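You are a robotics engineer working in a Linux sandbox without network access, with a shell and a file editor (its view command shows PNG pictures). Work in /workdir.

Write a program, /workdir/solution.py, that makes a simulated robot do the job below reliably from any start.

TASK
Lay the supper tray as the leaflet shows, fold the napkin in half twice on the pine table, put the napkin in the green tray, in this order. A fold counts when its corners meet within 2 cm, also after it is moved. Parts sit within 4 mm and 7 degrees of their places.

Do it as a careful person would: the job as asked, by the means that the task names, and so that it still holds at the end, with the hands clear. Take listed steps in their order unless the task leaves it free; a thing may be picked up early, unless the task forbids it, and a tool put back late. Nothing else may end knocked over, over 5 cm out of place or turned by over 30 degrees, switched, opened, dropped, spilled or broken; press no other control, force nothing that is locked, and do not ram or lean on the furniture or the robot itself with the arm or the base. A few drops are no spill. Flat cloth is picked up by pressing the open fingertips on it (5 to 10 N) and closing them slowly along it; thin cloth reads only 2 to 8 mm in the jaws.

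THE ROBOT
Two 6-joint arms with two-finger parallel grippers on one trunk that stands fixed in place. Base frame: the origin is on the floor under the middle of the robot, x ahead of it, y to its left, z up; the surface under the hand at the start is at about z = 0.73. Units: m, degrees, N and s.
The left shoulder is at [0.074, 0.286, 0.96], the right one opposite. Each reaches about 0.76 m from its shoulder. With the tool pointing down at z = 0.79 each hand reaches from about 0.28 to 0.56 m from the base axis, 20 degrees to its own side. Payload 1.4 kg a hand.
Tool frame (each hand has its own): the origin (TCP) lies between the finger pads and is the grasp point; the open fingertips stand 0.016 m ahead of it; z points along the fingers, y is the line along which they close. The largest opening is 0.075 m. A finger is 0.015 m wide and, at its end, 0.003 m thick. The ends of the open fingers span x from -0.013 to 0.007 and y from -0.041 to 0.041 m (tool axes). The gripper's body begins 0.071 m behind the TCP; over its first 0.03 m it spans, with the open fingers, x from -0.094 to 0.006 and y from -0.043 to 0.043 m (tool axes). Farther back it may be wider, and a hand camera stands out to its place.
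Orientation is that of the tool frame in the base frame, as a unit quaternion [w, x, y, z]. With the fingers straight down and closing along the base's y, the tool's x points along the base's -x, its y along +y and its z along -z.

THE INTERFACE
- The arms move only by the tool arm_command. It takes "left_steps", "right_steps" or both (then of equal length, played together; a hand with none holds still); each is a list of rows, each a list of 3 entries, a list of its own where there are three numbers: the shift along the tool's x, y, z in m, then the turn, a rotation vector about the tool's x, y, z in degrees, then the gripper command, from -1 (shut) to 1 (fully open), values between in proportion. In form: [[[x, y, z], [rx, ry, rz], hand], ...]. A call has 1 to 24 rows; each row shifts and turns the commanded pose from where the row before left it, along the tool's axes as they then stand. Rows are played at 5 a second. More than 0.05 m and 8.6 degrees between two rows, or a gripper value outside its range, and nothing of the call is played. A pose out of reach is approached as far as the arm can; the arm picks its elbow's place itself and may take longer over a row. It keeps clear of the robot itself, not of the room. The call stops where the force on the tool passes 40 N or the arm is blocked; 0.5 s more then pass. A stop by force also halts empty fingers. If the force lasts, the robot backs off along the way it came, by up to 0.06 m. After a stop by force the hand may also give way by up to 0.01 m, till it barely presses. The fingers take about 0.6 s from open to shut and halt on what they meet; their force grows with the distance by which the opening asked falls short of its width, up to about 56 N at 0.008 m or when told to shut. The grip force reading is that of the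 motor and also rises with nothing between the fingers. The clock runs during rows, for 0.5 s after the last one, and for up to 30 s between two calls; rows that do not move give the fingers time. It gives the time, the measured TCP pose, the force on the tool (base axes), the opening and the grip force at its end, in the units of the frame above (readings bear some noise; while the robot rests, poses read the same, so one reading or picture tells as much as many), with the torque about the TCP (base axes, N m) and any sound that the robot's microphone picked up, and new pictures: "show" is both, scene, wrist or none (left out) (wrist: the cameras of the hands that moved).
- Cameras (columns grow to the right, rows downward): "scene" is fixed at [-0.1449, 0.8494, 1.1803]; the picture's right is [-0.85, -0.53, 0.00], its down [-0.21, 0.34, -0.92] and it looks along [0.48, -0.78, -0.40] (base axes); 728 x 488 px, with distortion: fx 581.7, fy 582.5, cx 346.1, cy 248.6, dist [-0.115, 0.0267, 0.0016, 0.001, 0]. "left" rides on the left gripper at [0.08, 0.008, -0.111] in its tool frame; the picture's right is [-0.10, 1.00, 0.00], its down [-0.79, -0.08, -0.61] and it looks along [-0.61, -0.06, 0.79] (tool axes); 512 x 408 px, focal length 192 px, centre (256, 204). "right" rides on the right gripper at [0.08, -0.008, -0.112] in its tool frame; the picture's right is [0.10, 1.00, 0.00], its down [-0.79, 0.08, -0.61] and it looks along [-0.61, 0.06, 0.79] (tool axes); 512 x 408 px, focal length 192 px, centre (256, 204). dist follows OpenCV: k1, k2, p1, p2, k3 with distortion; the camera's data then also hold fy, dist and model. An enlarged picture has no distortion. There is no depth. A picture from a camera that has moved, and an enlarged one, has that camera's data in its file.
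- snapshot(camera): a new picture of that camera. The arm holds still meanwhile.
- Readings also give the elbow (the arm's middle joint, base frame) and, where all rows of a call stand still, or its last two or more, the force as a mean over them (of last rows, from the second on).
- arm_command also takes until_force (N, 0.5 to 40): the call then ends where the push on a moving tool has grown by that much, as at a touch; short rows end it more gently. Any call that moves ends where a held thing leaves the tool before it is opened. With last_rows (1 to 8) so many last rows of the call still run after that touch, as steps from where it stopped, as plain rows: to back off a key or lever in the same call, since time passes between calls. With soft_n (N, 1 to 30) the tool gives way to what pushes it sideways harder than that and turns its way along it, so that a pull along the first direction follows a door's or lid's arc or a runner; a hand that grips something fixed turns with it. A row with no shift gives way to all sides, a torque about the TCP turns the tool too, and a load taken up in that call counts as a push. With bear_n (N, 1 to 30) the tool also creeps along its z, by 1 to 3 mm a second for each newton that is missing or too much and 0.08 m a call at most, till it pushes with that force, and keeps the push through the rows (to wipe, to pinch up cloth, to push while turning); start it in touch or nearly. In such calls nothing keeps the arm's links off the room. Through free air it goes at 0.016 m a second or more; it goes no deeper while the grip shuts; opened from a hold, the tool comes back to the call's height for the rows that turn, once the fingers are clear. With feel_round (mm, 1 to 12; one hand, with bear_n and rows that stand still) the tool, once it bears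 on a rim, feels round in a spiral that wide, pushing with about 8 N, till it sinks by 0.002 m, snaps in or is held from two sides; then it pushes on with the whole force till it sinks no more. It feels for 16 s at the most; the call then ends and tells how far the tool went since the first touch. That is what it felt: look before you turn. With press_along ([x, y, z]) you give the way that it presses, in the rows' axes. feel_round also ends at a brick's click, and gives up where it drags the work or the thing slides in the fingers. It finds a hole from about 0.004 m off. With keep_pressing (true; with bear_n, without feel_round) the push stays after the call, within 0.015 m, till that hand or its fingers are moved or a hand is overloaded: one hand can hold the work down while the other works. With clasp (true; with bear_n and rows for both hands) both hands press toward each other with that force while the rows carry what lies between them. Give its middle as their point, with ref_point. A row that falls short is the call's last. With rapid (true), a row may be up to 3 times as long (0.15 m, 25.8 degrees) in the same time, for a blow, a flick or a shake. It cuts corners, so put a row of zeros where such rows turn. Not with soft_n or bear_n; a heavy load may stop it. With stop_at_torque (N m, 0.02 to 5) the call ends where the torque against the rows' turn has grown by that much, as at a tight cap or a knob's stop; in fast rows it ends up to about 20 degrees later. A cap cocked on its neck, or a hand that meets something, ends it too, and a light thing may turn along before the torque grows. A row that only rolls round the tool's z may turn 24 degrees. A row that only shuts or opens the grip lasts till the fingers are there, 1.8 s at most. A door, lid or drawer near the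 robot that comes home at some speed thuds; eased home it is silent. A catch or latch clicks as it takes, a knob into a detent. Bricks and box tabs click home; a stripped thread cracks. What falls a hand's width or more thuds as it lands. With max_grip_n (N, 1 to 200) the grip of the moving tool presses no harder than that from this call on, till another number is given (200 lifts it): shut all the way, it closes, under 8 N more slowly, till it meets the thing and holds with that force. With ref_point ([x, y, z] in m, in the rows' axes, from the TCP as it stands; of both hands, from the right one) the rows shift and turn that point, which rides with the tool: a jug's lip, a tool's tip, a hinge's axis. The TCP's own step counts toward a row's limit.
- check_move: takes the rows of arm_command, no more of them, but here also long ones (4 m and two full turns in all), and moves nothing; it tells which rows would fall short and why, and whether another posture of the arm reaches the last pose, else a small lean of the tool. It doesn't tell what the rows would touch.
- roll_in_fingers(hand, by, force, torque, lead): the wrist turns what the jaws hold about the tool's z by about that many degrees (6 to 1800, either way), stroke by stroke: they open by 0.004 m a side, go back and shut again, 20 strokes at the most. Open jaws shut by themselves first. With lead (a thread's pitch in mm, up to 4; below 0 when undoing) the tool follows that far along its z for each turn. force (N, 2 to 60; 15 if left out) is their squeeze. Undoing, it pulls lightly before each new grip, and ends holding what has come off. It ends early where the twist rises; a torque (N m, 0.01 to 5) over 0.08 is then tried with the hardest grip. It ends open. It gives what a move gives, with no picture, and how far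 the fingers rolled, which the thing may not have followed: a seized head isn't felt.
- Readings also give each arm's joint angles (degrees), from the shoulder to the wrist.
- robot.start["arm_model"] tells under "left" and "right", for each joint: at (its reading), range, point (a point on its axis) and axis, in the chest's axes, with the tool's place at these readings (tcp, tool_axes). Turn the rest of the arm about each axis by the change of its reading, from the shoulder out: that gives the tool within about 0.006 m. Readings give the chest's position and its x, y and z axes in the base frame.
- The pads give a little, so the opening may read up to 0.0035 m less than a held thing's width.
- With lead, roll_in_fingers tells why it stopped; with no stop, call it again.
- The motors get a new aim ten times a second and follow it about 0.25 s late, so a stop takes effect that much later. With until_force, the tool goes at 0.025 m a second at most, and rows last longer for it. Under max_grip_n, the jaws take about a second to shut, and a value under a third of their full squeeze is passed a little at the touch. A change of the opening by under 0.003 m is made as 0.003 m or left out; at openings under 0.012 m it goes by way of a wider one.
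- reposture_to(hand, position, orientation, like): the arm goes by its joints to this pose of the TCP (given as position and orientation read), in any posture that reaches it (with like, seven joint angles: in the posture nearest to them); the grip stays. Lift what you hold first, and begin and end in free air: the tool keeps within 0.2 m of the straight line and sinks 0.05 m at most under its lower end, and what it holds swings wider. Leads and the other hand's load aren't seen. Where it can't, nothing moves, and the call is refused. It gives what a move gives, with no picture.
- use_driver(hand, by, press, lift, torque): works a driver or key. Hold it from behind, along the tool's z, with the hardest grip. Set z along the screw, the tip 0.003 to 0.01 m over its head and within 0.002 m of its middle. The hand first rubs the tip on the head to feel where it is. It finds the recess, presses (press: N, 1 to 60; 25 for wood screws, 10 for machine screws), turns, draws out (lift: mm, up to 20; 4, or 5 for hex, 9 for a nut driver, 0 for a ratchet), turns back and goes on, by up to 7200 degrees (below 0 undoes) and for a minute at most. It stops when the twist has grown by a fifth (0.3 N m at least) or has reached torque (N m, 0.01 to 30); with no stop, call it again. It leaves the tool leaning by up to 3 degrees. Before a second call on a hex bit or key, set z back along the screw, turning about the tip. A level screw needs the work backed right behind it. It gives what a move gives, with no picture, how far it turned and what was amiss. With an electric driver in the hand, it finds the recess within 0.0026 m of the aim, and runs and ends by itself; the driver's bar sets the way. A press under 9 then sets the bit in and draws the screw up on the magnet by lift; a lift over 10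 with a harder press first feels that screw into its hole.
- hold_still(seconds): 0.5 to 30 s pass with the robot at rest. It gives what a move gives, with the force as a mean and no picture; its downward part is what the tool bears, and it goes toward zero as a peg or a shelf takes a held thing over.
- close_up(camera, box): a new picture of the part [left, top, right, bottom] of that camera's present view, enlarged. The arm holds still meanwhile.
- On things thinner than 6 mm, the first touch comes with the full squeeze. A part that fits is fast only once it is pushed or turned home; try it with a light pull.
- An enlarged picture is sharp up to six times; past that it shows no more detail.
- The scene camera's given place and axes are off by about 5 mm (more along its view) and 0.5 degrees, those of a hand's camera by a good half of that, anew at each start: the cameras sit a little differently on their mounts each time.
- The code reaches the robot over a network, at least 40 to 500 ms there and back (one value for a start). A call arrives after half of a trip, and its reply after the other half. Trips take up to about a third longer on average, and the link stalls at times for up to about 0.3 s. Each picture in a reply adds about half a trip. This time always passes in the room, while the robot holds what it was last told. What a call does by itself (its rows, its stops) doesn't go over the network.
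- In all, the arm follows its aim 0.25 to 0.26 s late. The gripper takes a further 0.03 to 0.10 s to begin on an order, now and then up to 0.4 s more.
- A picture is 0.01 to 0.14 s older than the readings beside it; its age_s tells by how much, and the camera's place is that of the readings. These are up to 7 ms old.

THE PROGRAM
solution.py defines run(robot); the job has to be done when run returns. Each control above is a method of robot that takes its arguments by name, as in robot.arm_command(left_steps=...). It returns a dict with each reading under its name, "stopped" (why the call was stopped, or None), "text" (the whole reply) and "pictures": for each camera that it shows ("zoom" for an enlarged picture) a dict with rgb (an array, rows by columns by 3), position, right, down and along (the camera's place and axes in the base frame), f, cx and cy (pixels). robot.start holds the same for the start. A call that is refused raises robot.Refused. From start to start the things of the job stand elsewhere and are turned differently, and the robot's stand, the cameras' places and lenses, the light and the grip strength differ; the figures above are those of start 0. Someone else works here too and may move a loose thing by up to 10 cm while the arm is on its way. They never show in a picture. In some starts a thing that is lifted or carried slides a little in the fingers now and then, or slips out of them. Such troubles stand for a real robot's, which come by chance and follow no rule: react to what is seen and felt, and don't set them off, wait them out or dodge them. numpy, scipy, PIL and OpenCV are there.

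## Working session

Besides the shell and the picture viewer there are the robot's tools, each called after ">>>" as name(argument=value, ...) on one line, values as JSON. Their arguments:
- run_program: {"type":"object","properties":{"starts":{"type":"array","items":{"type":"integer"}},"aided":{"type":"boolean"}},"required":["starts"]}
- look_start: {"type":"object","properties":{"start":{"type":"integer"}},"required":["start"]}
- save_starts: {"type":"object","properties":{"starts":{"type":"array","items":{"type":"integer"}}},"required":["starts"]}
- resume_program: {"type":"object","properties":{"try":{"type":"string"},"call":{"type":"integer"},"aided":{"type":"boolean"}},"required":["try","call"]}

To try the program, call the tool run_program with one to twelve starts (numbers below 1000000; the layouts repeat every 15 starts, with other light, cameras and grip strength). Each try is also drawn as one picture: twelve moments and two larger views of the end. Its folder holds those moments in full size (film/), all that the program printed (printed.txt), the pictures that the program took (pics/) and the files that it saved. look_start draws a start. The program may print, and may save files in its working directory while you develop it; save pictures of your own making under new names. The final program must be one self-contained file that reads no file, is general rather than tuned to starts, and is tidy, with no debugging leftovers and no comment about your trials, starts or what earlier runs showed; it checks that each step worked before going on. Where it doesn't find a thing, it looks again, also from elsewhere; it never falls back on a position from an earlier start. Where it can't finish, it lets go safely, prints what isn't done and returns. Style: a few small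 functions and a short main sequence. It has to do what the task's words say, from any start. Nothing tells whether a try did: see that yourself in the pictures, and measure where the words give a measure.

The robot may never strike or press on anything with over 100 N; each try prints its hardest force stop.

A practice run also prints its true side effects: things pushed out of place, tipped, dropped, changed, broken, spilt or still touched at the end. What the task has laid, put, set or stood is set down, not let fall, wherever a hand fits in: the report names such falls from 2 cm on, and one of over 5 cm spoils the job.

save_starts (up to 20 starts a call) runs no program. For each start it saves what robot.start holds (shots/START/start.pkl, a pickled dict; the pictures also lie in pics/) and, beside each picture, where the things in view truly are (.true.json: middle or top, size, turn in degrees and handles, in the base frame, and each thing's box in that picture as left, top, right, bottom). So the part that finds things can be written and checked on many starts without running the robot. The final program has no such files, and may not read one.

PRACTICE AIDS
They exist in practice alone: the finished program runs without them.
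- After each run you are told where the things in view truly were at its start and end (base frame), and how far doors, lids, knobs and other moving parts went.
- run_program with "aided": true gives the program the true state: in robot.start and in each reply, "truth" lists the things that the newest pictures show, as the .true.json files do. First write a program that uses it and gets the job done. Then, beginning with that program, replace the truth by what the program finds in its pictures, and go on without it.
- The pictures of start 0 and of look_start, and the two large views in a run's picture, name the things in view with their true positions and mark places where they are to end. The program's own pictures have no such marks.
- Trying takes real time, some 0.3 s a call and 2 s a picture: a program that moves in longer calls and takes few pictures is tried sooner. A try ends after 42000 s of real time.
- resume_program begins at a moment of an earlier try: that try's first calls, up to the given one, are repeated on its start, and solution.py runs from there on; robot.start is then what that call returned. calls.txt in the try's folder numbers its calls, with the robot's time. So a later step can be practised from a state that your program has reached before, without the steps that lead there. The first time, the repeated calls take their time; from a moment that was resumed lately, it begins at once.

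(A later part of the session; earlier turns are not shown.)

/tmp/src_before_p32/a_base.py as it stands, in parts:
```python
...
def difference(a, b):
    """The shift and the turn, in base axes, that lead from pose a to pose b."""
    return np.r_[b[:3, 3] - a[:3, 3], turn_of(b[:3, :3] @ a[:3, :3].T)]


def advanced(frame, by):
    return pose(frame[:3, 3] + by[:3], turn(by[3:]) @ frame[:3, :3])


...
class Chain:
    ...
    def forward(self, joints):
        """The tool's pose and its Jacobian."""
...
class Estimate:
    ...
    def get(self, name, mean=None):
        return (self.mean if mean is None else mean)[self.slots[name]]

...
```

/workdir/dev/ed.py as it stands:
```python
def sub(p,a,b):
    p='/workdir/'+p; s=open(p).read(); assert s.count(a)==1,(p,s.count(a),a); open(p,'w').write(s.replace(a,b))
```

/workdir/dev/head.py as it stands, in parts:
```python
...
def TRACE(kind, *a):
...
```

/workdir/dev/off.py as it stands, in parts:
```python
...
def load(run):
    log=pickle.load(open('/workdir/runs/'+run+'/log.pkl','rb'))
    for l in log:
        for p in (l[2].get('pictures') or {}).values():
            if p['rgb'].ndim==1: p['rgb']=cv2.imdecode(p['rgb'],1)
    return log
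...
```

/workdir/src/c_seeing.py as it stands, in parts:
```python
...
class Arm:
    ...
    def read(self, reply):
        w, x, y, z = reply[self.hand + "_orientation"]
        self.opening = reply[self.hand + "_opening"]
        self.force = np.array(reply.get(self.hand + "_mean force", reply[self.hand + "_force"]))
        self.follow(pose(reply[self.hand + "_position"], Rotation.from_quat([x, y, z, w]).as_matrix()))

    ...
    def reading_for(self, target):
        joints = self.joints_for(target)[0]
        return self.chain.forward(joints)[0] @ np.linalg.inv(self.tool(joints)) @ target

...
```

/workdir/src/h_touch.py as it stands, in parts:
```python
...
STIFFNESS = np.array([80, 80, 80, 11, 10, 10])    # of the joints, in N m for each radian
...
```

```bash
cd /workdir; for r in 129_start686 130_start680 131_start667; do echo "== $r"; grep -v "^#\|steer\|   fit" runs/$r/out.txt | cut -c1-200 | tail -32; done; sed -n 432,462p solution.py
```

```text
== 129_start686
   reaching left 1 1
   NOTE more 8
   NOTE ends [-154.   20.]
   NOTE above [ 2. -5. 10.]
   NOTE above [ 1. -4.  5.]
   drift press [-1.9 -1.4 -2.5][ 0.3  0.3 -0.1]
   drift under [ 1.1 -3.8  2.6][-0.5 -0.4 -0.2]
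   HELD 0.0
  napkin held [[0.551, -0.302, 0.731], [0.555, -0.314, 0.731], [0.553, -0.3, 0.734], [0.545, -0.294, 0.731]] 0.75 0.27
   NOTE ends [-162.    8.]
   NOTE above [-2. -2.  3.]
   drift press [-3.6  1.  -2.8][ 0.7  1.3 -0.2]
   drift under [-0.  -3.   0.8][-0.1 -0.  -0. ]
   HELD 0.0
  napkin held [[0.55, -0.321, 0.731], [0.554, -0.333, 0.731], [0.552, -0.319, 0.734], [0.544, -0.313, 0.731]] 0.75 0.28
   NOTE ends [-184.  -14.]
   NOTE above [-2. -1.  4.]
   drift press [-2.1  1.1 -1.8][ 0.4  0.7 -0. ]
   drift under [-2.9  2.9  2.1][-0.2 -0.4 -0.3]
   HELD 1.7
  napkin held [[0.549, -0.337, 0.731], [0.552, -0.351, 0.731], [0.552, -0.335, 0.734], [0.542, -0.328, 0.731]] 0.769 0.27
   station 0 0 0
   station 0 0 0
   station 0 0 0
   station 0 0 0
   station 0 0 0
  napkin carried [[0.365, 0.26, 0.737], [0.37, 0.243, 0.736], [0.371, 0.263, 0.738], [0.357, 0.27, 0.736]] 0.765 0.27
   station 0 0 0
   station 0 0 0
   NOTE inside 1.0 6875
  napkin TRAY [[0.365, 0.26, 0.736], [0.371, 0.243, 0.736], [0.372, 0.263, 0.738], [0.357, 0.27, 0.736]] 0.761 0.28
wall 211.49955296516418 cpu 2.424321807
== 130_start680
   NOTE above [ 0. -4.  6.]
   drift press [-4.4 -0.9 -5.1][ 0.9  1.  -0.1]
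   drift under [ 0.8 -2.2  2.4][ 0.1  0.  -0.1]
   HELD 0.0
  napkin held [[0.672, -0.261, 0.731], [0.676, -0.275, 0.731], [0.675, -0.272, 0.732], [0.671, -0.256, 0.731]] 0.762 0.27
   NOTE ends [-178.   -7.]
   NOTE above [-3.  0. -0.]
   drift press [-2.6  1.5 -4.7][0.8 0.9 0.1]
   drift under [-4.2  7.1 -0.9][-0.2  0.6  0. ]
REFUSED arm_command {'left_steps': [[[-0.024765321856339284, -0.05140427374544376, -0.013037210002373345], [9.369429005067044, -2.823775737597474, 0.5018178540465074], 0.06666666666666665], [[-0.00373
Traceback (most recent call last):
  File "solution.py", line 2093, in run
    try: (globals().get('main') or _run)(rec)
         ~~~~~~~~~~~~~~~~~~~~~~~~~~~~~~~^^^^^
  File "solution.py", line 2111, in main
    put_away(arms)
    ~~~~~~~~^^^^^^
  File "solution.py", line 1927, in put_away
    draw_into_tray(left, take_by_fold(left, edge))
                         ~~~~~~~~~~~~^^^^^^^^^^^^
  File "solution.py", line 1877, in take_by_fold
    stroke({arm: [(below(fold - depth, felt + height, width, flatter), width, 0)
    ~~~~~~^^^^^^^^^^^^^^^^^^^^^^^^^^^^^^^^^^^^^^^^^^^^^^^^^^^^^^^^^^^^^^^^^^^^^^
  File "solution.py", line 1257, in stroke
    reply = play({arm: [(bearing(arm, target, force), opening) for target, opening, force in plan]
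  File "solution.py", line 681, in play
    raise Failed(f"a move was refused: {refusal}") from None
<run_path>.Failed: a move was refused: row 1 steps farther than a row can; nothing moved
wall 183.62343907356262 cpu 2.3997439860000003
== 131_start667
   drift ease [-0.5 -2.  -0.7][ 0.2  0.2 -0.3]
  napkin creased [[0.676, -0.288, 0.731], [0.68, -0.296, 0.731], [0.677, -0.289, 0.733], [0.672, -0.28, 0.731]] 0.75 0.28
   reaching right 2 0.55
   NOTE above [ 0. -2. -1.]
   drift press [-0.5 -2.5  0.3][ 0.1  0.4 -0.3]
   drift ease [  4.9 -13.3   0.8][-1.1 -0.7 -1. ]
  napkin drawn [[0.67, -0.235, 0.731], [0.674, -0.243, 0.731], [0.671, -0.235, 0.733], [0.666, -0.227, 0.731]] 0.75 0.28
   reaching left 2 1
   NOTE more 8
   NOTE ends [-161.   14.]
   NOTE above [ 3. -1.  6.]
   drift press [-0.5  0.9 -0.4][0.3 0.5 0.4]
   drift under [3.3 1.6 1.8][ 0.1 -0.1  0.3]
   HELD 1.8
  napkin held [[0.672, -0.24, 0.731], [0.676, -0.248, 0.731], [0.673, -0.24, 0.733], [0.668, -0.232, 0.731]] 0.755 0.27
   NOTE ends [-170.    1.]
   NOTE above [4. 5. 1.]
   drift press [ 1.1  2.5 -0.5][0.1 0.4 0.2]
   drift under [4.2 1.2 2.1][ 0.  -0.3  0.3]
   HELD 1.8
  napkin held [[0.674, -0.263, 0.731], [0.678, -0.271, 0.731], [0.675, -0.263, 0.733], [0.67, -0.255, 0.731]] 0.754 0.27
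   station 0 0 0
   station 0 0 0
   station 0 0 0
   station 0 0 0
   station 0 0 0
  napkin carried [[0.559, 0.219, 0.737], [0.56, 0.22, 0.737], [0.559, 0.229, 0.738], [0.555, 0.226, 0.736]] 0.756 0.26
   station 0 0 0
   station 0 0 0
   NOTE inside 1.0 6864
  napkin TRAY [[0.559, 0.219, 0.736], [0.56, 0.22, 0.737], [0.559, 0.228, 0.738], [0.555, 0.226, 0.736]] 0.756 0.26
wall 220.195081949234 cpu 3.122878778
    axes = np.c_[picture["right"], picture["down"], picture["along"]]
    return pose(picture["position"], turn(turn_of(axes)))


def hues(rgb):
    """How far each pixel tends to yellow rather than blue, and to red rather than green."""
    r, g, b = np.moveaxis(np.log(rgb + 6), -1, 0)
    return g - b, r - 1.45 * g + 0.45 * b


def colour_gains(rgb):
    """The gains that take out a camera's colour cast and dimness: roughly by the grey gripper, then by the pine."""
    rgb, (height, width) = cv2.blur(np.float32(rgb), (3, 3)), rgb.shape[:2]
    gripper = rgb[int(0.7 * height):, int(0.4 * width):int(0.6 * width)].mean(axis=(0, 1))
    gains = GRIPPER_GREY / gripper * gripper[1]
    for _ in range(3):
        warm, tint = hues(rgb * gains)
        woody = (rgb[..., 0] > 45) & (rgb[..., 0] < 250) & (np.abs(tint - PINE_TINT) < 0.17) & (warm > 0.25)
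        if woody.mean() > 0.02:
            excess = np.median(warm[woody]) - PINE_WARMTH
            gains *= np.exp([PINE_TINT - np.median(tint[woody]) - 0.45 * excess, 0, excess])
            gains *= max(1, PINE_LIGHT / np.median(rgb[woody, 1])) / gains[1]
    return np.float32(gains)


class View:
    """A picture from a hand's camera. It is to be used before that hand moves on."""

    def __init__(self, arm, picture):
        arm.follow(camera_reading(picture) @ np.linalg.inv(arm.mount))
        self.arm, self.f, self.centre = arm, picture["f"], np.array([picture["cx"], picture["cy"]]) - 0.5
```

```bash
cd /workdir; sed -i '/globals().get("OVER", 0)/d' src/j_folding.py; tail -45 runs/130_start680/out.txt | cut -c1-260 | head -32; cat src/h_touch.py
```

```text
#48 t=362.6 {'max_grip_n': 200}  l2 [ 0.594 -0.098  0.783] F[-2.5, 0.4, 2.0] o=40.0 g=0
   NOTE above [ 0. -4.  6.]
#49 t=364.4   l6 [ 0.59  -0.095  0.75 ] F[-3.7, 2.6, 4.0] o=39.9 g=0
   drift press [-4.4 -0.9 -5.1][ 0.9  1.  -0.1]
#50 t=366.2   l6 [ 0.601 -0.135  0.753] F[-1.7, 1.4, 0.7] o=40.0 g=0
   drift under [ 0.8 -2.2  2.4][ 0.1  0.  -0.1]
#51 close_up {'camera': 'left', 'box': [126, 70, 386, 278]}
#52 t=368.5   l8 [ 0.597 -0.126  0.754] F[-1.6, 0.6, -0.5] o=0.0 g=38
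#53 close_up {'camera': 'left', 'box': [126, 70, 386, 278]}
   HELD 0.0
  napkin held [[0.672, -0.261, 0.731], [0.676, -0.275, 0.731], [0.675, -0.272, 0.732], [0.671, -0.256, 0.731]] 0.762 0.27
#54 t=370.1   l2 [ 0.596 -0.125  0.752] F[-0.1, 0.4, -0.9] o=40.0 g=0
#55 t=371.3   l3 [ 0.59  -0.092  0.772] F[2.8, -2.2, -1.1] o=40.0 g=0
#56 t=373.1 {'show': 'wrist'}  l6 [ 0.593 -0.102  0.808] F[-0.5, 0.3, 0.0] o=40.0 g=0
   NOTE ends [-178.   -7.]
#57 t=374.2 {'max_grip_n': 200}  l2 [ 0.593 -0.111  0.777] F[-2.2, 1.6, 0.5] o=40.0 g=0
   NOTE above [-3.  0. -0.]
#58 t=376.0   l6 [ 0.594 -0.11   0.751] F[-1.7, 1.2, 2.9] o=39.9 g=0
   drift press [-2.6  1.5 -4.7][0.8 0.9 0.1]
#59 t=377.8   l6 [ 0.599 -0.151  0.75 ] F[-3.8, 6.5, 6.2] o=39.8 g=0
   drift under [-4.2  7.1 -0.9][-0.2  0.6  0. ]
#60 close_up {'camera': 'left', 'box': [126, 70, 386, 278]}
REFUSED arm_command {'left_steps': [[[-0.024765321856339284, -0.05140427374544376, -0.013037210002373345], [9.369429005067044, -2.823775737597474, 0.5018178540465074], 0.06666666666666665], [[-0.003737456149254248, -0.007282544621052822, -0.0004460490644958431
Traceback (most recent call last):
  File "solution.py", line 2093, in run
    try: (globals().get('main') or _run)(rec)
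         ~~~~~~~~~~~~~~~~~~~~~~~~~~~~~~~^^^^^
  File "solution.py", line 2111, in main
    put_away(arms)
    ~~~~~~~~^^^^^^
  File "solution.py", line 1927, in put_away
    draw_into_tray(left, take_by_fold(left, edge))
# ---------------------------------------------------------------- touching the cloth

STIFFNESS = np.array([80, 80, 80, 11, 10, 10])    # of the joints, in N m for each radian


def tip(arm):
    return apply(arm.tool(), (0, 0, TIP))


def bearing(arm, target, force, torque=0.0):
    """The command under which the fingertips, held up at this pose, press straight down with that force."""
    joints = arm.joints_for(target)[0]
    jacobian = arm.chain.forward(joints + arm.estimate.get(arm.hand)[:6])[1]
    torques = jacobian.T @ np.r_[-force * UP, torque + np.cross(TIP * target[:3, 2], -force * UP)]
    return arm.chain.forward(joints + torques / STIFFNESS)[0]


def stroke(plans, **options):
    """Lead each arm through its rows of (pose, opening, downward force)."""
    for arm, plan in plans.items():
        for target, _, _ in plan:
            arm.check_reach(target)
    for arm, plan in plans.items():
        arm.load = max(arm.load, *(force for _, _, force in plan))
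    reply = play({arm: [(bearing(arm, target, force), opening) for target, opening, force in plan]
                  for arm, plan in plans.items()}, **options)
    if reply["stopped"]:
        raise Failed(f"a stroke was stopped: {reply['stopped']}")
    for arm, plan in plans.items():
        arm.load = plan[-1][2]
    return reply


def feel_height(arm, height):
    """Take in that the fingertips rest this high above the table."""
    def residuals(mean):
        return (apply(arm.tool(mean=mean), (0, 0, TIP))[2:] - TABLE - height) / 0.0006
    arm.estimate.update(residuals, [arm.hand, arm.slack], 12)


def ease_of(arm, target, opening):
    """1 where the joints and the hand's body have room to spare at this pose, 0 or less where they have none."""
    hand = hand_points(opening)
    body = apply(target, hand[hand[:, 2] < -0.03])
    gap = min(clearance(arm.estimate, body), box_gaps(arm.estimate, body, BOXES).min(), body[:, 2].min() - TABLE)
    return min(arm.room(target) / 22, gap / 0.01, 1)


def easiest(arm, choices, opening):
    """Of these choices of fingertip points and tool axes, the first that is reached about as easily as any."""
    merits = []
    for points, axes in choices:
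        merits.append(min(ease_of(arm, tips_at(point, axes), opening) for point in points))
        if merits[-1] == 1:
            break
    TRACE("reaching", arm.hand, i := int(np.argmax(np.array(merits) >= 0.75 * max(merits))), round(merits[i], 2))  # DEV
    if max(merits) < 0.1:
        raise Failed("the napkin is out of reach")
    return next(choice for choice, merit in zip(choices, merits) if merit >= 0.75 * max(merits))


def reaching(arm, points, choices, opening):
    """Which of these tool axes suit all the points."""
    return easiest(arm, [(points, axes) for axes in choices], opening)[1]


def hover(targets, opening):
    """Bring the hands above these poses; what each sees from there."""
    roomy = all(arm.room(shifted(target, 0.07 * UP)) > 0 for arm, target in targets.items())
    reply = move({arm: [shifted(target, height * UP) for height in [0.07] * roomy + [HOVER]]
                  for arm, target in targets.items()}, opening=opening, show="wrist")
    return {arm: look(arm, reply) for arm in targets}


def skim(arm, way, opening):
    """Go down from the first of these poses to the second, and slowly on through the others."""
    move({arm: way[:1]}, opening=opening)
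    move({arm: way[1:2]}, step=0.012)
    steer({arm: way[1]})
    move({arm: way[2:]}, step=0.008)


def press(targets, force):
    """Set the fingertips down at these poses and let them bear on the table."""
    above = {arm: shifted(target, 0.022 * UP) for arm, target in targets.items()}
    for _ in range(3):
        move({arm: [above[arm]] for arm in targets}, step=0.02, max_grip_n=200)
        TRACE("NOTE above", *[np.round(difference(above[arm], arm.tool())[:3] * 1e3) for arm in targets])  # DEV
        if max(np.linalg.norm(difference(arm.tool(), above[arm])[:3]) for arm in targets) < 0.009:
            break
    else:
        raise Failed("a hand does not follow its commands")
    stages = list(zip((0.012, 0.005, 0, 0, 0, 0), np.array([0, 0, 0, 1, 2, 3]) * force / 3))
    stroke({arm: [(shifted(target, height * UP), arm.asked, load) for height, load in stages]
            for arm, target in targets.items()})
    TRACE("drift", "press", targets)  # DEV


def ease_off(targets, *heights):
    """Take the load off the fingertips, which press at these poses, and raise them."""
    TRACE("drift", "ease", targets)  # DEV
    stroke({arm: [(target, arm.asked, arm.load / 2)]
            + [(shifted(target, height * UP), arm.asked, 0) for height in (0, *heights)]
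            for arm, target in targets.items()})


def shut(arms, height, shift=0.0, **options):
    """Shut the jaws on the gathered cloth, with the fingertips clear of the table so that they draw no more in.

    The hand moves by the shift meanwhile, which keeps one finger from dragging the top layer.
    """
    shares = (0.25, 0.5, 0.75, 1, 1) if np.any(shift) else (1 / 3, 2 / 3, 1)
    if max(abs(tip(arm)[2] - TABLE - height) for arm in arms) > 0.0015:
        steer({arm: shifted(arm.tool(), (TABLE + height - tip(arm)[2]) * UP) for arm in arms})
    reply = play({arm: [(shifted(arm.aim, share * shift), (1 - share) * arm.asked) for share in shares]
                  for arm in arms}, **options)
    TRACE("HELD", [round(a.opening * 1e3, 1) for a in arms], [float(round((tip(a)[2] - TABLE) * 1e3, 1)) for a in arms])  # DEV
    return reply


def check_held(arms):
    if min(arm.opening for arm in arms) < 0.0004:
        raise Failed("the napkin is not in the fingers")
```

```bash
cd /workdir; cat src/a_base.py
```

```text
"""Lay the supper tray, fold the napkin twice and put it in the green tray.

The arms' readings are several degrees off, so each picture of a known thing
also refines a model of each arm's errors. All poses are 4 x 4 matrices in the
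base frame, and are true poses unless they are called readings.
"""
import contextlib
import functools
import itertools
from collections import namedtuple

import cv2
import numpy as np
from scipy import ndimage, signal
from scipy.spatial.transform import Rotation

TABLE = 0.73
HANDS = ("left", "right")
WIDE = 0.075    # largest opening of the jaws
TIP = 0.016     # how far the fingertips stand ahead of the TCP
STRETCHED = np.radians(25)    # with less bend in its elbow an arm no longer follows well
AHEAD, LEFT, UP = np.eye(3)


class Failed(Exception):
    """A step of the job could not be done."""


# ---------------------------------------------------------------- geometry

def unit(v):
    return v / np.maximum(np.linalg.norm(v, axis=-1, keepdims=True), 1e-12)


def turn(rotvec):
    return cv2.Rodrigues(np.array(rotvec, float))[0]


def turn_of(rotation):
    return Rotation.from_matrix(rotation).as_rotvec()


def pose(position=(0, 0, 0), rotation=np.eye(3)):
    result = np.eye(4)
    result[:3, :3], result[:3, 3] = rotation, position
    return result


def flat_pose(x, y, z=TABLE, yaw=0.0):
    return pose((x, y, z), turn(UP * np.radians(yaw)))


def yaw_of(direction):
    return np.degrees(np.arctan2(direction[1], direction[0]))


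def level(frame):
    return flat_pose(*frame[:3, 3], yaw_of(frame[:3, 0]))


def lean_of(frame):
    return np.degrees(np.arccos(np.clip(frame[2, 2], -1, 1)))


def apply(frame, points):
    return np.asarray(points) @ frame[:3, :3].T + frame[:3, 3]


def shifted(frame, by):
    return pose(frame[:3, 3] + by, frame[:3, :3])


def difference(a, b):
    """The shift and the turn, in base axes, that lead from pose a to pose b."""
    return np.r_[b[:3, 3] - a[:3, 3], turn_of(b[:3, :3] @ a[:3, :3].T)]


def advanced(frame, by):
    return pose(frame[:3, 3] + by[:3], turn(by[3:]) @ frame[:3, :3])


def pointing(yaw, tilt=0.0, roll=0.0):
    """Tool axes with the fingers leaning from straight down: by tilt toward yaw, by roll to the left of it."""
    return Rotation.from_euler("ZXY", [yaw, roll, 180 - tilt], degrees=True).as_matrix()


def tips_at(point, rotation):
    return pose(point - TIP * rotation[:, 2], rotation)


def finger_at(point, rotation, side, opening):
    """The tool's pose when the tip of the finger on that side is at the point."""
    return tips_at(point - rotation[:, 1] * np.sign(rotation[:, 1] @ side) * opening / 2, rotation)


def leaned(rotation, toward, degrees):
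    return turn(np.cross(toward, UP) * np.radians(degrees)) @ rotation


def circle(radius, count=48):
    angles = np.linspace(0, 2 * np.pi, count, endpoint=False)
    return radius * np.c_[np.cos(angles), np.sin(angles), np.zeros(count)]


class Chain:
    """Kinematics of one arm; joint angles are in radians."""

    def __init__(self, model, chest):
        self.used = [j for j, axis in enumerate(model["axis"]) if any(axis)]
        self.axes = unit(np.array(model["axis"])[self.used])
        self.points = np.array(model["point"])[self.used] + chest
        self.home = np.radians(model["at"])[self.used]
        self.limits = np.radians(model["range"])[self.used]
        self.tool = pose(model["tcp"] + chest, turn(turn_of(np.transpose(model["tool_axes"]))))

    def forward(self, joints):
        """The tool's pose and its Jacobian."""
        frame, axes, points = np.eye(4), [], []
        for axis, point, angle in zip(self.axes, self.points, joints - self.home):
            axes.append(frame[:3, :3] @ axis)
            points.append(apply(frame, point))
            rotation = turn(axis * angle)
            frame = frame @ pose(point - rotation @ point, rotation)
        frame = frame @ self.tool
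        return frame, np.c_[np.cross(axes, frame[:3, 3] - points), axes].T

    def inverse(self, target, joints):
        """Joint angles that come nearest to the target, and the distance left over."""
        for _ in range(25):
            frame, jacobian = self.forward(joints)
            error = difference(frame, target)
            if np.abs(error).max() < 2e-5:
                break
            step = jacobian.T @ np.linalg.solve(jacobian @ jacobian.T + 1e-5 * np.eye(6), error)
            joints = joints + step * min(1.0, 0.5 / np.abs(step).max())
            joints[2] = max(joints[2], STRETCHED - 0.15)
        return joints, np.linalg.norm(error)


class Estimate:
    """A Kalman filter over named groups of unknowns."""

    def __init__(self):
        self.mean, self.cov, self.slots = np.zeros(0), np.zeros((0, 0)), {}

    def reset(self, name, mean, sigma):
        if name not in self.slots:
            self.slots[name] = len(self.mean) + np.arange(len(sigma))
            self.mean = np.pad(self.mean, (0, len(sigma)))
            self.cov = np.pad(self.cov, (0, len(sigma)))
        self.fade(name, 0.0, sigma)
        self.mean[self.slots[name]] = mean

    def fade(self, name, kept, sigma):
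        """Keep only a share of a group, and add new uncertainty to it."""
        slot = self.slots[name]
        self.mean[slot] *= kept
        self.cov[slot] *= kept
        self.cov[:, slot] *= kept
        self.cov[slot, slot] += np.square(sigma)

    def get(self, name, mean=None):
        return (self.mean if mean is None else mean)[self.slots[name]]

    def put(self, name, frame, sigma):
        self.reset(name, np.r_[frame[:3, 3], turn_of(frame[:3, :3])], sigma)

    def where(self, name, mean=None):
        values = self.get(name, mean)
        return pose(values[:3], turn(values[3:]))

    def solve(self, residuals, names, mean, outlier):
        """A robust Gauss-Newton step from mean; the result is not yet taken over."""
        errors = residuals(mean)
        jacobian = np.zeros((len(errors), len(mean)))
        for i in np.concatenate([self.slots[name] for name in names]):
            nudged = mean.copy()
            nudged[i] += 1e-6
            jacobian[:, i] = (residuals(nudged) - errors) / 1e-6
        prior, step = np.linalg.inv(self.cov), np.zeros(len(mean))
        for scale in outlier * np.array([4, 2, 1, 1, 1]):
            weighted = jacobian.T / (1 + ((errors + jacobian @ step) / scale) ** 2) ** 2
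            cov = np.linalg.inv(prior + weighted @ jacobian)
            step = cov @ (prior @ (self.mean - mean) - weighted @ errors)
        return mean + step, (cov + cov.T) / 2

    def update(self, residuals, names, outlier):
        self.mean, self.cov = self.solve(residuals, names, self.mean, outlier)
```

```bash
cd /workdir; python3 - <<'E'
import pickle,numpy as np
np.set_printoptions(linewidth=200,suppress=True,precision=4)
log=pickle.load(open('runs/130_start680/log.pkl','rb'))
for i in (58,59,61):
    n,k,r,_=log[i]; print(i,n)
    for row in k['left_steps']: print('  ',np.round(np.array(row[0])*1e3,1),np.round(row[1],1),round(row[2],2))
    print(r.get('left_joint angles'),r.get('left_position'),r.get('text','')[:300])
E
grep -n "class Arm" -A95 src/b_models.py src/c_seeing.py | cut -d- -f3- | head -130
```

```text
58 arm_command
   [1.3 6.9 5.8] [ 0.3 -0.2  0.1] 0.07
   [1.5 5.7 3.7] [ 0. -0. -0.] 0.07
   [1.1 4.1 2.7] [ 0. -0. -0.] 0.07
   [3.7 8.9 1.1] [-1.3  0.4 -0.3] 0.07
   [3.7 8.9 1.1] [-1.3  0.4 -0.3] 0.07
   [3.7 8.9 1.2] [-1.3  0.4 -0.3] 0.07
[29.3, 79.4, 0.0, 52.0, -6.6, 68.5, 60.2] [0.5941, -0.1103, 0.7506] t: 376.0
left_position: [0.5941, -0.1103, 0.7506]
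left_orientation: [0.207, -0.149, 0.862, -0.437]
left_force: [-1.7, 1.2, 2.9]
left_wrist_torque: [0.05, 0.02, 0.01]
left_opening: 0.0399
left_grip_force: 0.0
left_joint angles: [29.3, 79.4, 0.0, 52.0, -6.6, 68.5, 60.2]
left_elbow: [0.3041, 0.1631, 1.
59 arm_command
   [ -8.5 -19.7  -1.3] [ 3.4 -1.1  0.9] 0.07
   [ 3.  -5.6  7.4] [-0. -0.  0.] 0.07
   [ 3.  -5.6  7.4] [-0. -0.  0.] 0.07
   [ 3.  -5.6  7.5] [-0. -0.  0.] 0.07
   [ 4.5 -4.   4.2] [-0. -0.  0.] 0.07
   [25.5 39.3  8.1] [-5.1  2.6 -1.9] 0.07
[32.4, 90.0, 0.0, 30.5, 2.8, 70.7, 62.5] [0.5994, -0.1506, 0.7503] t: 377.8
left_position: [0.5994, -0.1506, 0.7503]
left_orientation: [0.208, -0.149, 0.858, -0.445]
left_force: [-3.8, 6.5, 6.2]
left_wrist_torque: [0.12, 0.04, -0.02]
left_opening: 0.0398
left_grip_force: 0.0
left_joint angles: [32.4, 90.0, 0.0, 30.5, 2.8, 70.7, 62.5]
left_elbow: [0.2999, 0.148, 0.9
61 arm_command
   [-24.8 -51.4 -13. ] [ 9.4 -2.8  0.5] 0.07
   [-3.7 -7.3 -0.4] [ 3.7 -0.2 -1.6] 0.07
   [-0.3  1.5 -0.7] [ 0.  0. -0.] -0.11
   [-0.3  1.5 -0.7] [ 0.  0. -0.] -0.29
   [-0.3  1.5 -0.7] [ 0.  0. -0.] -0.47
   [-0.3  1.5 -0.7] [ 0.  0. -0.] -0.64
   [-0.3  1.5 -0.7] [ 0.  0. -0.] -0.82
   [-0.3  1.5 -0.7] [ 0.  0. -0.] -1.0
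None None 
src/c_seeing.py:3:class Arm:
    """One arm with the estimate of its errors."""

    # Joint offsets, shift of the base, shift of the tool, shift and turn of the camera.
    SIGMA = np.r_[np.radians([0.5, 1, 1, 4, 3, 4]), [0.02] * 3, [0.006] * 3, [0.003] * 3, [0.005] * 3]
    # What those leave unexplained; it changes as the joints move.
    SLACK = np.array([0.0012] * 3 + [0.004] * 3)

    def __init__(self, robot, hand, estimate):
        start = robot.start
        self.robot, self.hand, self.estimate, self.slack = robot, hand, estimate, hand + " slack"
        self.chain = Chain(start["arm_model"][hand], np.array(start["chest position"]))
        self.joints, self.side = self.chain.home, 1 if hand == "left" else -1
        estimate.reset(hand, 0.0, self.SIGMA)
        estimate.reset(self.slack, 0.0, self.SLACK)
        self.read(start)
        self.aim, self.asked, self.load = self.reading, self.opening, 0.0
        self.mount = np.linalg.inv(self.reading) @ camera_reading(start["pictures"][hand])
        self.gains = colour_gains(start["pictures"][hand]["rgb"])
        self.anchor()

    def anchor(self):
        """Take in that the fingertips lie within some millimetres of their reading."""
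        def residuals(mean):
            return (self.tool(mean=mean) - self.reading)[:3, 3] / 0.007
        self.estimate.update(residuals, [self.hand], 9)

    def read(self, reply):
        w, x, y, z = reply[self.hand + "_orientation"]
        self.opening = reply[self.hand + "_opening"]
        self.force = np.array(reply.get(self.hand + "_mean force", reply[self.hand + "_force"]))
        self.follow(pose(reply[self.hand + "_position"], Rotation.from_quat([x, y, z, w]).as_matrix()))

    def follow(self, reading):
        joints = self.chain.inverse(reading, self.joints)[0]
        kept = np.exp(-np.linalg.norm(joints - self.joints))
        self.estimate.fade(self.slack, kept, self.SLACK * np.sqrt(1 - kept ** 2))
        self.reading, self.joints = reading, joints

    def tool(self, joints=None, mean=None):
        errors, slack = self.estimate.get(self.hand, mean), self.estimate.get(self.slack, mean)
        frame = self.chain.forward((self.joints if joints is None else joints) + errors[:6])[0]
        return pose(apply(frame, errors[9:12]) + errors[6:9] + slack[:3], turn(slack[3:]) @ frame[:3, :3])

    def camera_in_tool(self, mean=None):
        errors = self.estimate.get(self.hand, mean)
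        return pose(self.mount[:3, 3] + errors[12:15], turn(errors[15:]) @ self.mount[:3, :3])

    def joints_for(self, target):
        """The joint readings at which the tool truly has this pose, and the distance left over."""
        errors, slack = self.estimate.get(self.hand), self.estimate.get(self.slack)
        rotation = turn(-slack[3:]) @ target[:3, :3]
        position = target[:3, 3] - slack[:3] - errors[6:9] - rotation @ errors[9:12]
        joints, miss = self.chain.inverse(pose(position, rotation), self.chain.home)
        return joints - errors[:6], miss

    def reading_for(self, target):
        joints = self.joints_for(target)[0]
        return self.chain.forward(joints)[0] @ np.linalg.inv(self.tool(joints)) @ target

    def bend(self, joints):
        """The elbow's angle, less a margin for how far the wrist truly lies from where it reads."""
        shift = np.r_[self.estimate.get(self.hand)[6:9], 0, 0, 0]
        change = np.linalg.pinv(self.chain.forward(joints)[1])[2] @ shift
        return joints[2] + min(0.75 * change, -0.5 * change)

    def room(self, target):
        """Degrees left to the nearest joint limit, or to a stretched elbow; below 0 out of reach."""
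        joints, miss = self.joints_for(target)
        if miss > 1e-3:
            return -90.0
        low, high = self.chain.limits.T
        return np.degrees(min(*(joints - low), *(high - joints), 2 * (self.bend(joints) - STRETCHED)))

    def nearer(self, target, by):
        return shifted(target, by * unit((self.chain.points[0] - target[:3, 3]) * (1, 1, 0)))

    def check_reach(self, target):
        if self.room(target) < 0 and self.room(self.nearer(target, 0.012)) < 0:
            raise Failed("a pose is out of reach")

    def drawn_in(self, reading):
        """This reading, or one nearer to the shoulder if it would stretch the elbow."""
        for _ in range(20):
            if self.bend(self.chain.inverse(reading, self.joints)[0]) > STRETCHED - 0.02:
                break
            reading = self.nearer(reading, 0.004)
        return reading


def camera_reading(picture):
    axes = np.c_[picture["right"], picture["down"], picture["along"]]
    return pose(picture["position"], turn(turn_of(axes)))


def hues(rgb):
```

```bash
cd /workdir/dev; grep -n "bearing(" ../src/*.py; python3 - <<'E'
from ed import sub
sub('src/h_touch.py','''    return arm.chain.forward(joints + torques / STIFFNESS)[0]
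''','''    give = difference(arm.chain.forward(joints)[0], arm.chain.forward(joints + torques / STIFFNESS)[0])
    return advanced(arm.reading_for(target), give)
''')
E
grep -l "REFUSED" ../runs/1[0-3]*/out.txt
python3 - <<'E'
import glob,re,itertools,numpy as np,collections
np.set_printoptions(linewidth=200,suppress=True,precision=0)
D=lambda q:max(np.linalg.norm(q[i]-q[j]) for i,j in itertools.combinations(range(4),2))
L=collections.defaultdict(list)
for f in sorted(glob.glob('/workdir/runs/*_start*/out.txt')):
    run=int(f.split('/')[-2][:3]); s=int(f.split('start')[1].split('/')[0])
    if run not in (98,100,105,106,115,122,125,126,127): continue
    t=open(f,errors='ignore').read()
    g=lambda k,t=t:[np.array(eval(x))*1e3 for x in re.findall(r'napkin %s (\[\[.*\]\])'%k,t)]
    if not g('TRAY') or not g('pressed'): continue
    q=g('TRAY')[-1]
    yaw=np.radians(float(re.findall(r'green tray .* at \[(.*?)\] \[(.*?)\]',t)[-1][1].split()[2])); Mg=np.array([[np.cos(yaw),np.sin(yaw)],[-np.sin(yaw),np.cos(yaw)]])
    L[s%15].append('%d_%d %4.1f %s'%(run,s,D(q),((q-q[0])[1:,:2]@Mg.T).ravel()))
for k in sorted(L):
    print('L%d'%k); [print('   ',x) for x in L[k]]
E
```

```text
../src/h_touch.py:10:def bearing(arm, target, force, torque=0.0):
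../src/h_touch.py:25:    reply = play({arm: [(bearing(arm, target, force), opening) for target, opening, force in plan]
../src/i_napkin.py:141:        levering = bearing(arm, beside_wall(gap, 0, lean + 3), 10, -torque * foot[:3, 0])
../runs/130_start680/out.txt
L0
    100_405 10.1 [ 3.  4.  3. 10. -5.  4.]
    105_435 14.1 [ 2.  3.  2. 14. -2.  8.]
L1
    100_406 13.7 [-5.  1. -6. 12. -3. 11.]
    105_436 12.4 [ 1.  5. -4. 12. -2.  9.]
L2
    98_347 18.3 [-10. -12. -18.   0. -12.  -3.]
    98_362 14.0 [ 2.  5. -6. 12. -2. 10.]
    105_422 49.7 [  2. -25. -29. -24.  -3.  18.]
    105_437 12.1 [-5.  0. -4. 11. -4.  8.]
    106_422 33.0 [ -2. -29.  -4. -22. -19.  -1.]
    122_647 12.4 [ -2.   2.  -7.   9. -10.   7.]
    122_662 11.0 [-2.  0. -6.  8. -6.  8.]
    125_677 23.5 [ -3.   9. -16.  17.  -1.  17.]
    126_347 19.3 [-2.  3. -1. 19. -9. 11.]
    126_422 12.0 [ 3.  6. -5.  9. -9.  6.]
    126_647 11.4 [ 0.  5. -1. 10. -6.  9.]
    126_677 12.4 [-1.  4. -4. 11. -7.  9.]
    127_422 12.1 [-1.  1. -3. 11. -3. 10.]
    127_647 12.0 [-2.  3. -5. 10. -7.  9.]
    127_677  9.4 [-1.  1. -6.  7. -4.  7.]
L3
    98_348 17.9 [ -3.   4. -14.  11.  -4.  14.]
    98_363 13.6 [-7. -1. -6. 12. -5.  8.]
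L4
    98_364 16.9 [-4.  1. -6. 15. -3.  7.]
    98_379 16.3 [-10.   1. -11.   9.  -3.   6.]
    105_439 18.2 [ 1.  1.  4. 18. -5.  8.]
    106_409 16.4 [ 1. -0. -3. 15. -5.  6.]
    115_409 64.8 [-43.  49. -14.   3. -12.  -1.]
    115_469 16.8 [-3.  5. -5. 14. -9.  7.]
    115_529 19.0 [ 2.  4.  2. 18. -8.  9.]
    115_544 11.6 [ 0.  2.  0. 11. -5.  5.]
    115_604 35.6 [ -6. -19.   3.  13.  -5.   7.]
    115_619 76.5 [-51. -28. -21. -71. -13.  -3.]
    115_634 37.0 [-12. -31. -22. -22.  -5.   5.]
    122_649 12.4 [-3.  3. -3. 12. -7.  7.]
    122_664 15.7 [-3.  3.  5. 14. -3.  7.]
L5
    98_350 14.7 [ -6.   1. -10.  11.  -4.   8.]
    100_395 12.7 [-5.  2. -3. 12. -4.  8.]
    105_440 15.2 [-3.  3. -7. 13. -3. 10.]
    122_650 17.3 [-0.  2.  3. 17. -3. 10.]
    125_680 17.5 [ 6.  9.  8. 15. -2.  6.]
L6
    98_351 10.6 [-3.  1. -7.  7. -9.  6.]
    100_396 13.4 [ 2.  2.  0. 13. -7.  8.]
    106_411 13.5 [ 2.  1.  3. 13. -4. 11.]
    115_411 13.2 [ 2.  4.  2. 13. -3. 12.]
L7
    100_397 32.7 [ -5. -27.   2.   5. -10.  -3.]
    105_427 15.2 [-4.  1. -5. 14. -6.  8.]
    105_442 18.7 [ -5. -18.  -4.  -2.  -5.  -1.]
    105_457 15.2 [-4.  1. -5. 14. -5. 11.]
    106_397 14.2 [ 2.  4.  1. 14. -4.  8.]
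    106_442 10.2 [ 0.  4.  2. 10. -4.  5.]
    106_457 14.5 [ 0.  3. -2. 14. -7.  7.]
    115_427 23.7 [ -8. -22.  -4.   1. -11.  -1.]
    122_652 14.2 [ 0.  3. -1. 14. -4.  8.]
    122_667 19.2 [ 4.  4.  6. 18. -3. 12.]
L8
    98_353 14.6 [-7.  1. -8. 12. -3. 10.]
    100_398 13.0 [-11.  -3. -11.   6.  -5.   6.]
    106_458 18.5 [ -6.   2. -16.   9.  -4.   8.]
    122_653 13.5 [ 1.  6.  1. 13. -3.  9.]
L9
    100_399 12.2 [ 2.  2.  2. 12. -3.  8.]
    106_459 11.6 [-1.  3. -2. 11. -4.  6.]
    122_654 22.6 [ -9.   3. -13.  14.  -8.  11.]
L10
    98_355 12.4 [-3. -0. -5. 11. -2. 12.]
    100_400 25.3 [  5. -25.   3.  -2.  -3.  -2.]
    106_400 19.0 [-2. -0.  3. 18. -4.  4.]
    106_460 10.3 [ 5.  5.  5.  9. -1.  4.]
    115_400 30.0 [  5.   8. -25.  13.  -9.  10.]
    122_655 44.8 [ -0.   2. -34.  -5.   0.  24.]
L11
    100_401 13.2 [-2.  3. -1. 13. -0.  9.]
    125_686 15.3 [ 3.  4. -1. 15. -7.  6.]
L12
    98_357 13.9 [-0.  2. -4. 13. -6.  9.]
    100_402 18.4 [ 3.  6.  3. 18. -2.  9.]
    105_432 15.3 [ 0.  3. -5. 14. -4. 10.]
L13
    100_403 16.9 [-6.  2. -9. 14. -4. 13.]
    105_433 67.5 [-57.  25.   9.   8.  -2.   3.]
    106_433 11.0 [-0.  3. -6.  9. -3.  5.]
    115_433 11.6 [-3.  2. -3. 11. -8.  5.]
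    122_658 24.1 [ -8. -11. -12.  12.  -3.  10.]
L14
    100_404 14.1 [ 1.  4. -3. 14. -3.  9.]
    105_434 13.2 [ 3.  4.  1. 13. -8.  5.]
```

```bash
cd /workdir; python3 dev/build.py final; awk 'length>120' solution.py; grep -c "TRACE\|DEV" solution.py; python3 -m pyflakes solution.py 2>/dev/null; cp solution.py dev/final_132.py; diff dev/final_128.py solution.py
```

```text
1934 lines
0
1230c1230,1231
<     return arm.chain.forward(joints + torques / STIFFNESS)[0]
---
>     give = difference(arm.chain.forward(joints)[0], arm.chain.forward(joints + torques / STIFFNESS)[0])
>     return advanced(arm.reading_for(target), give)
```

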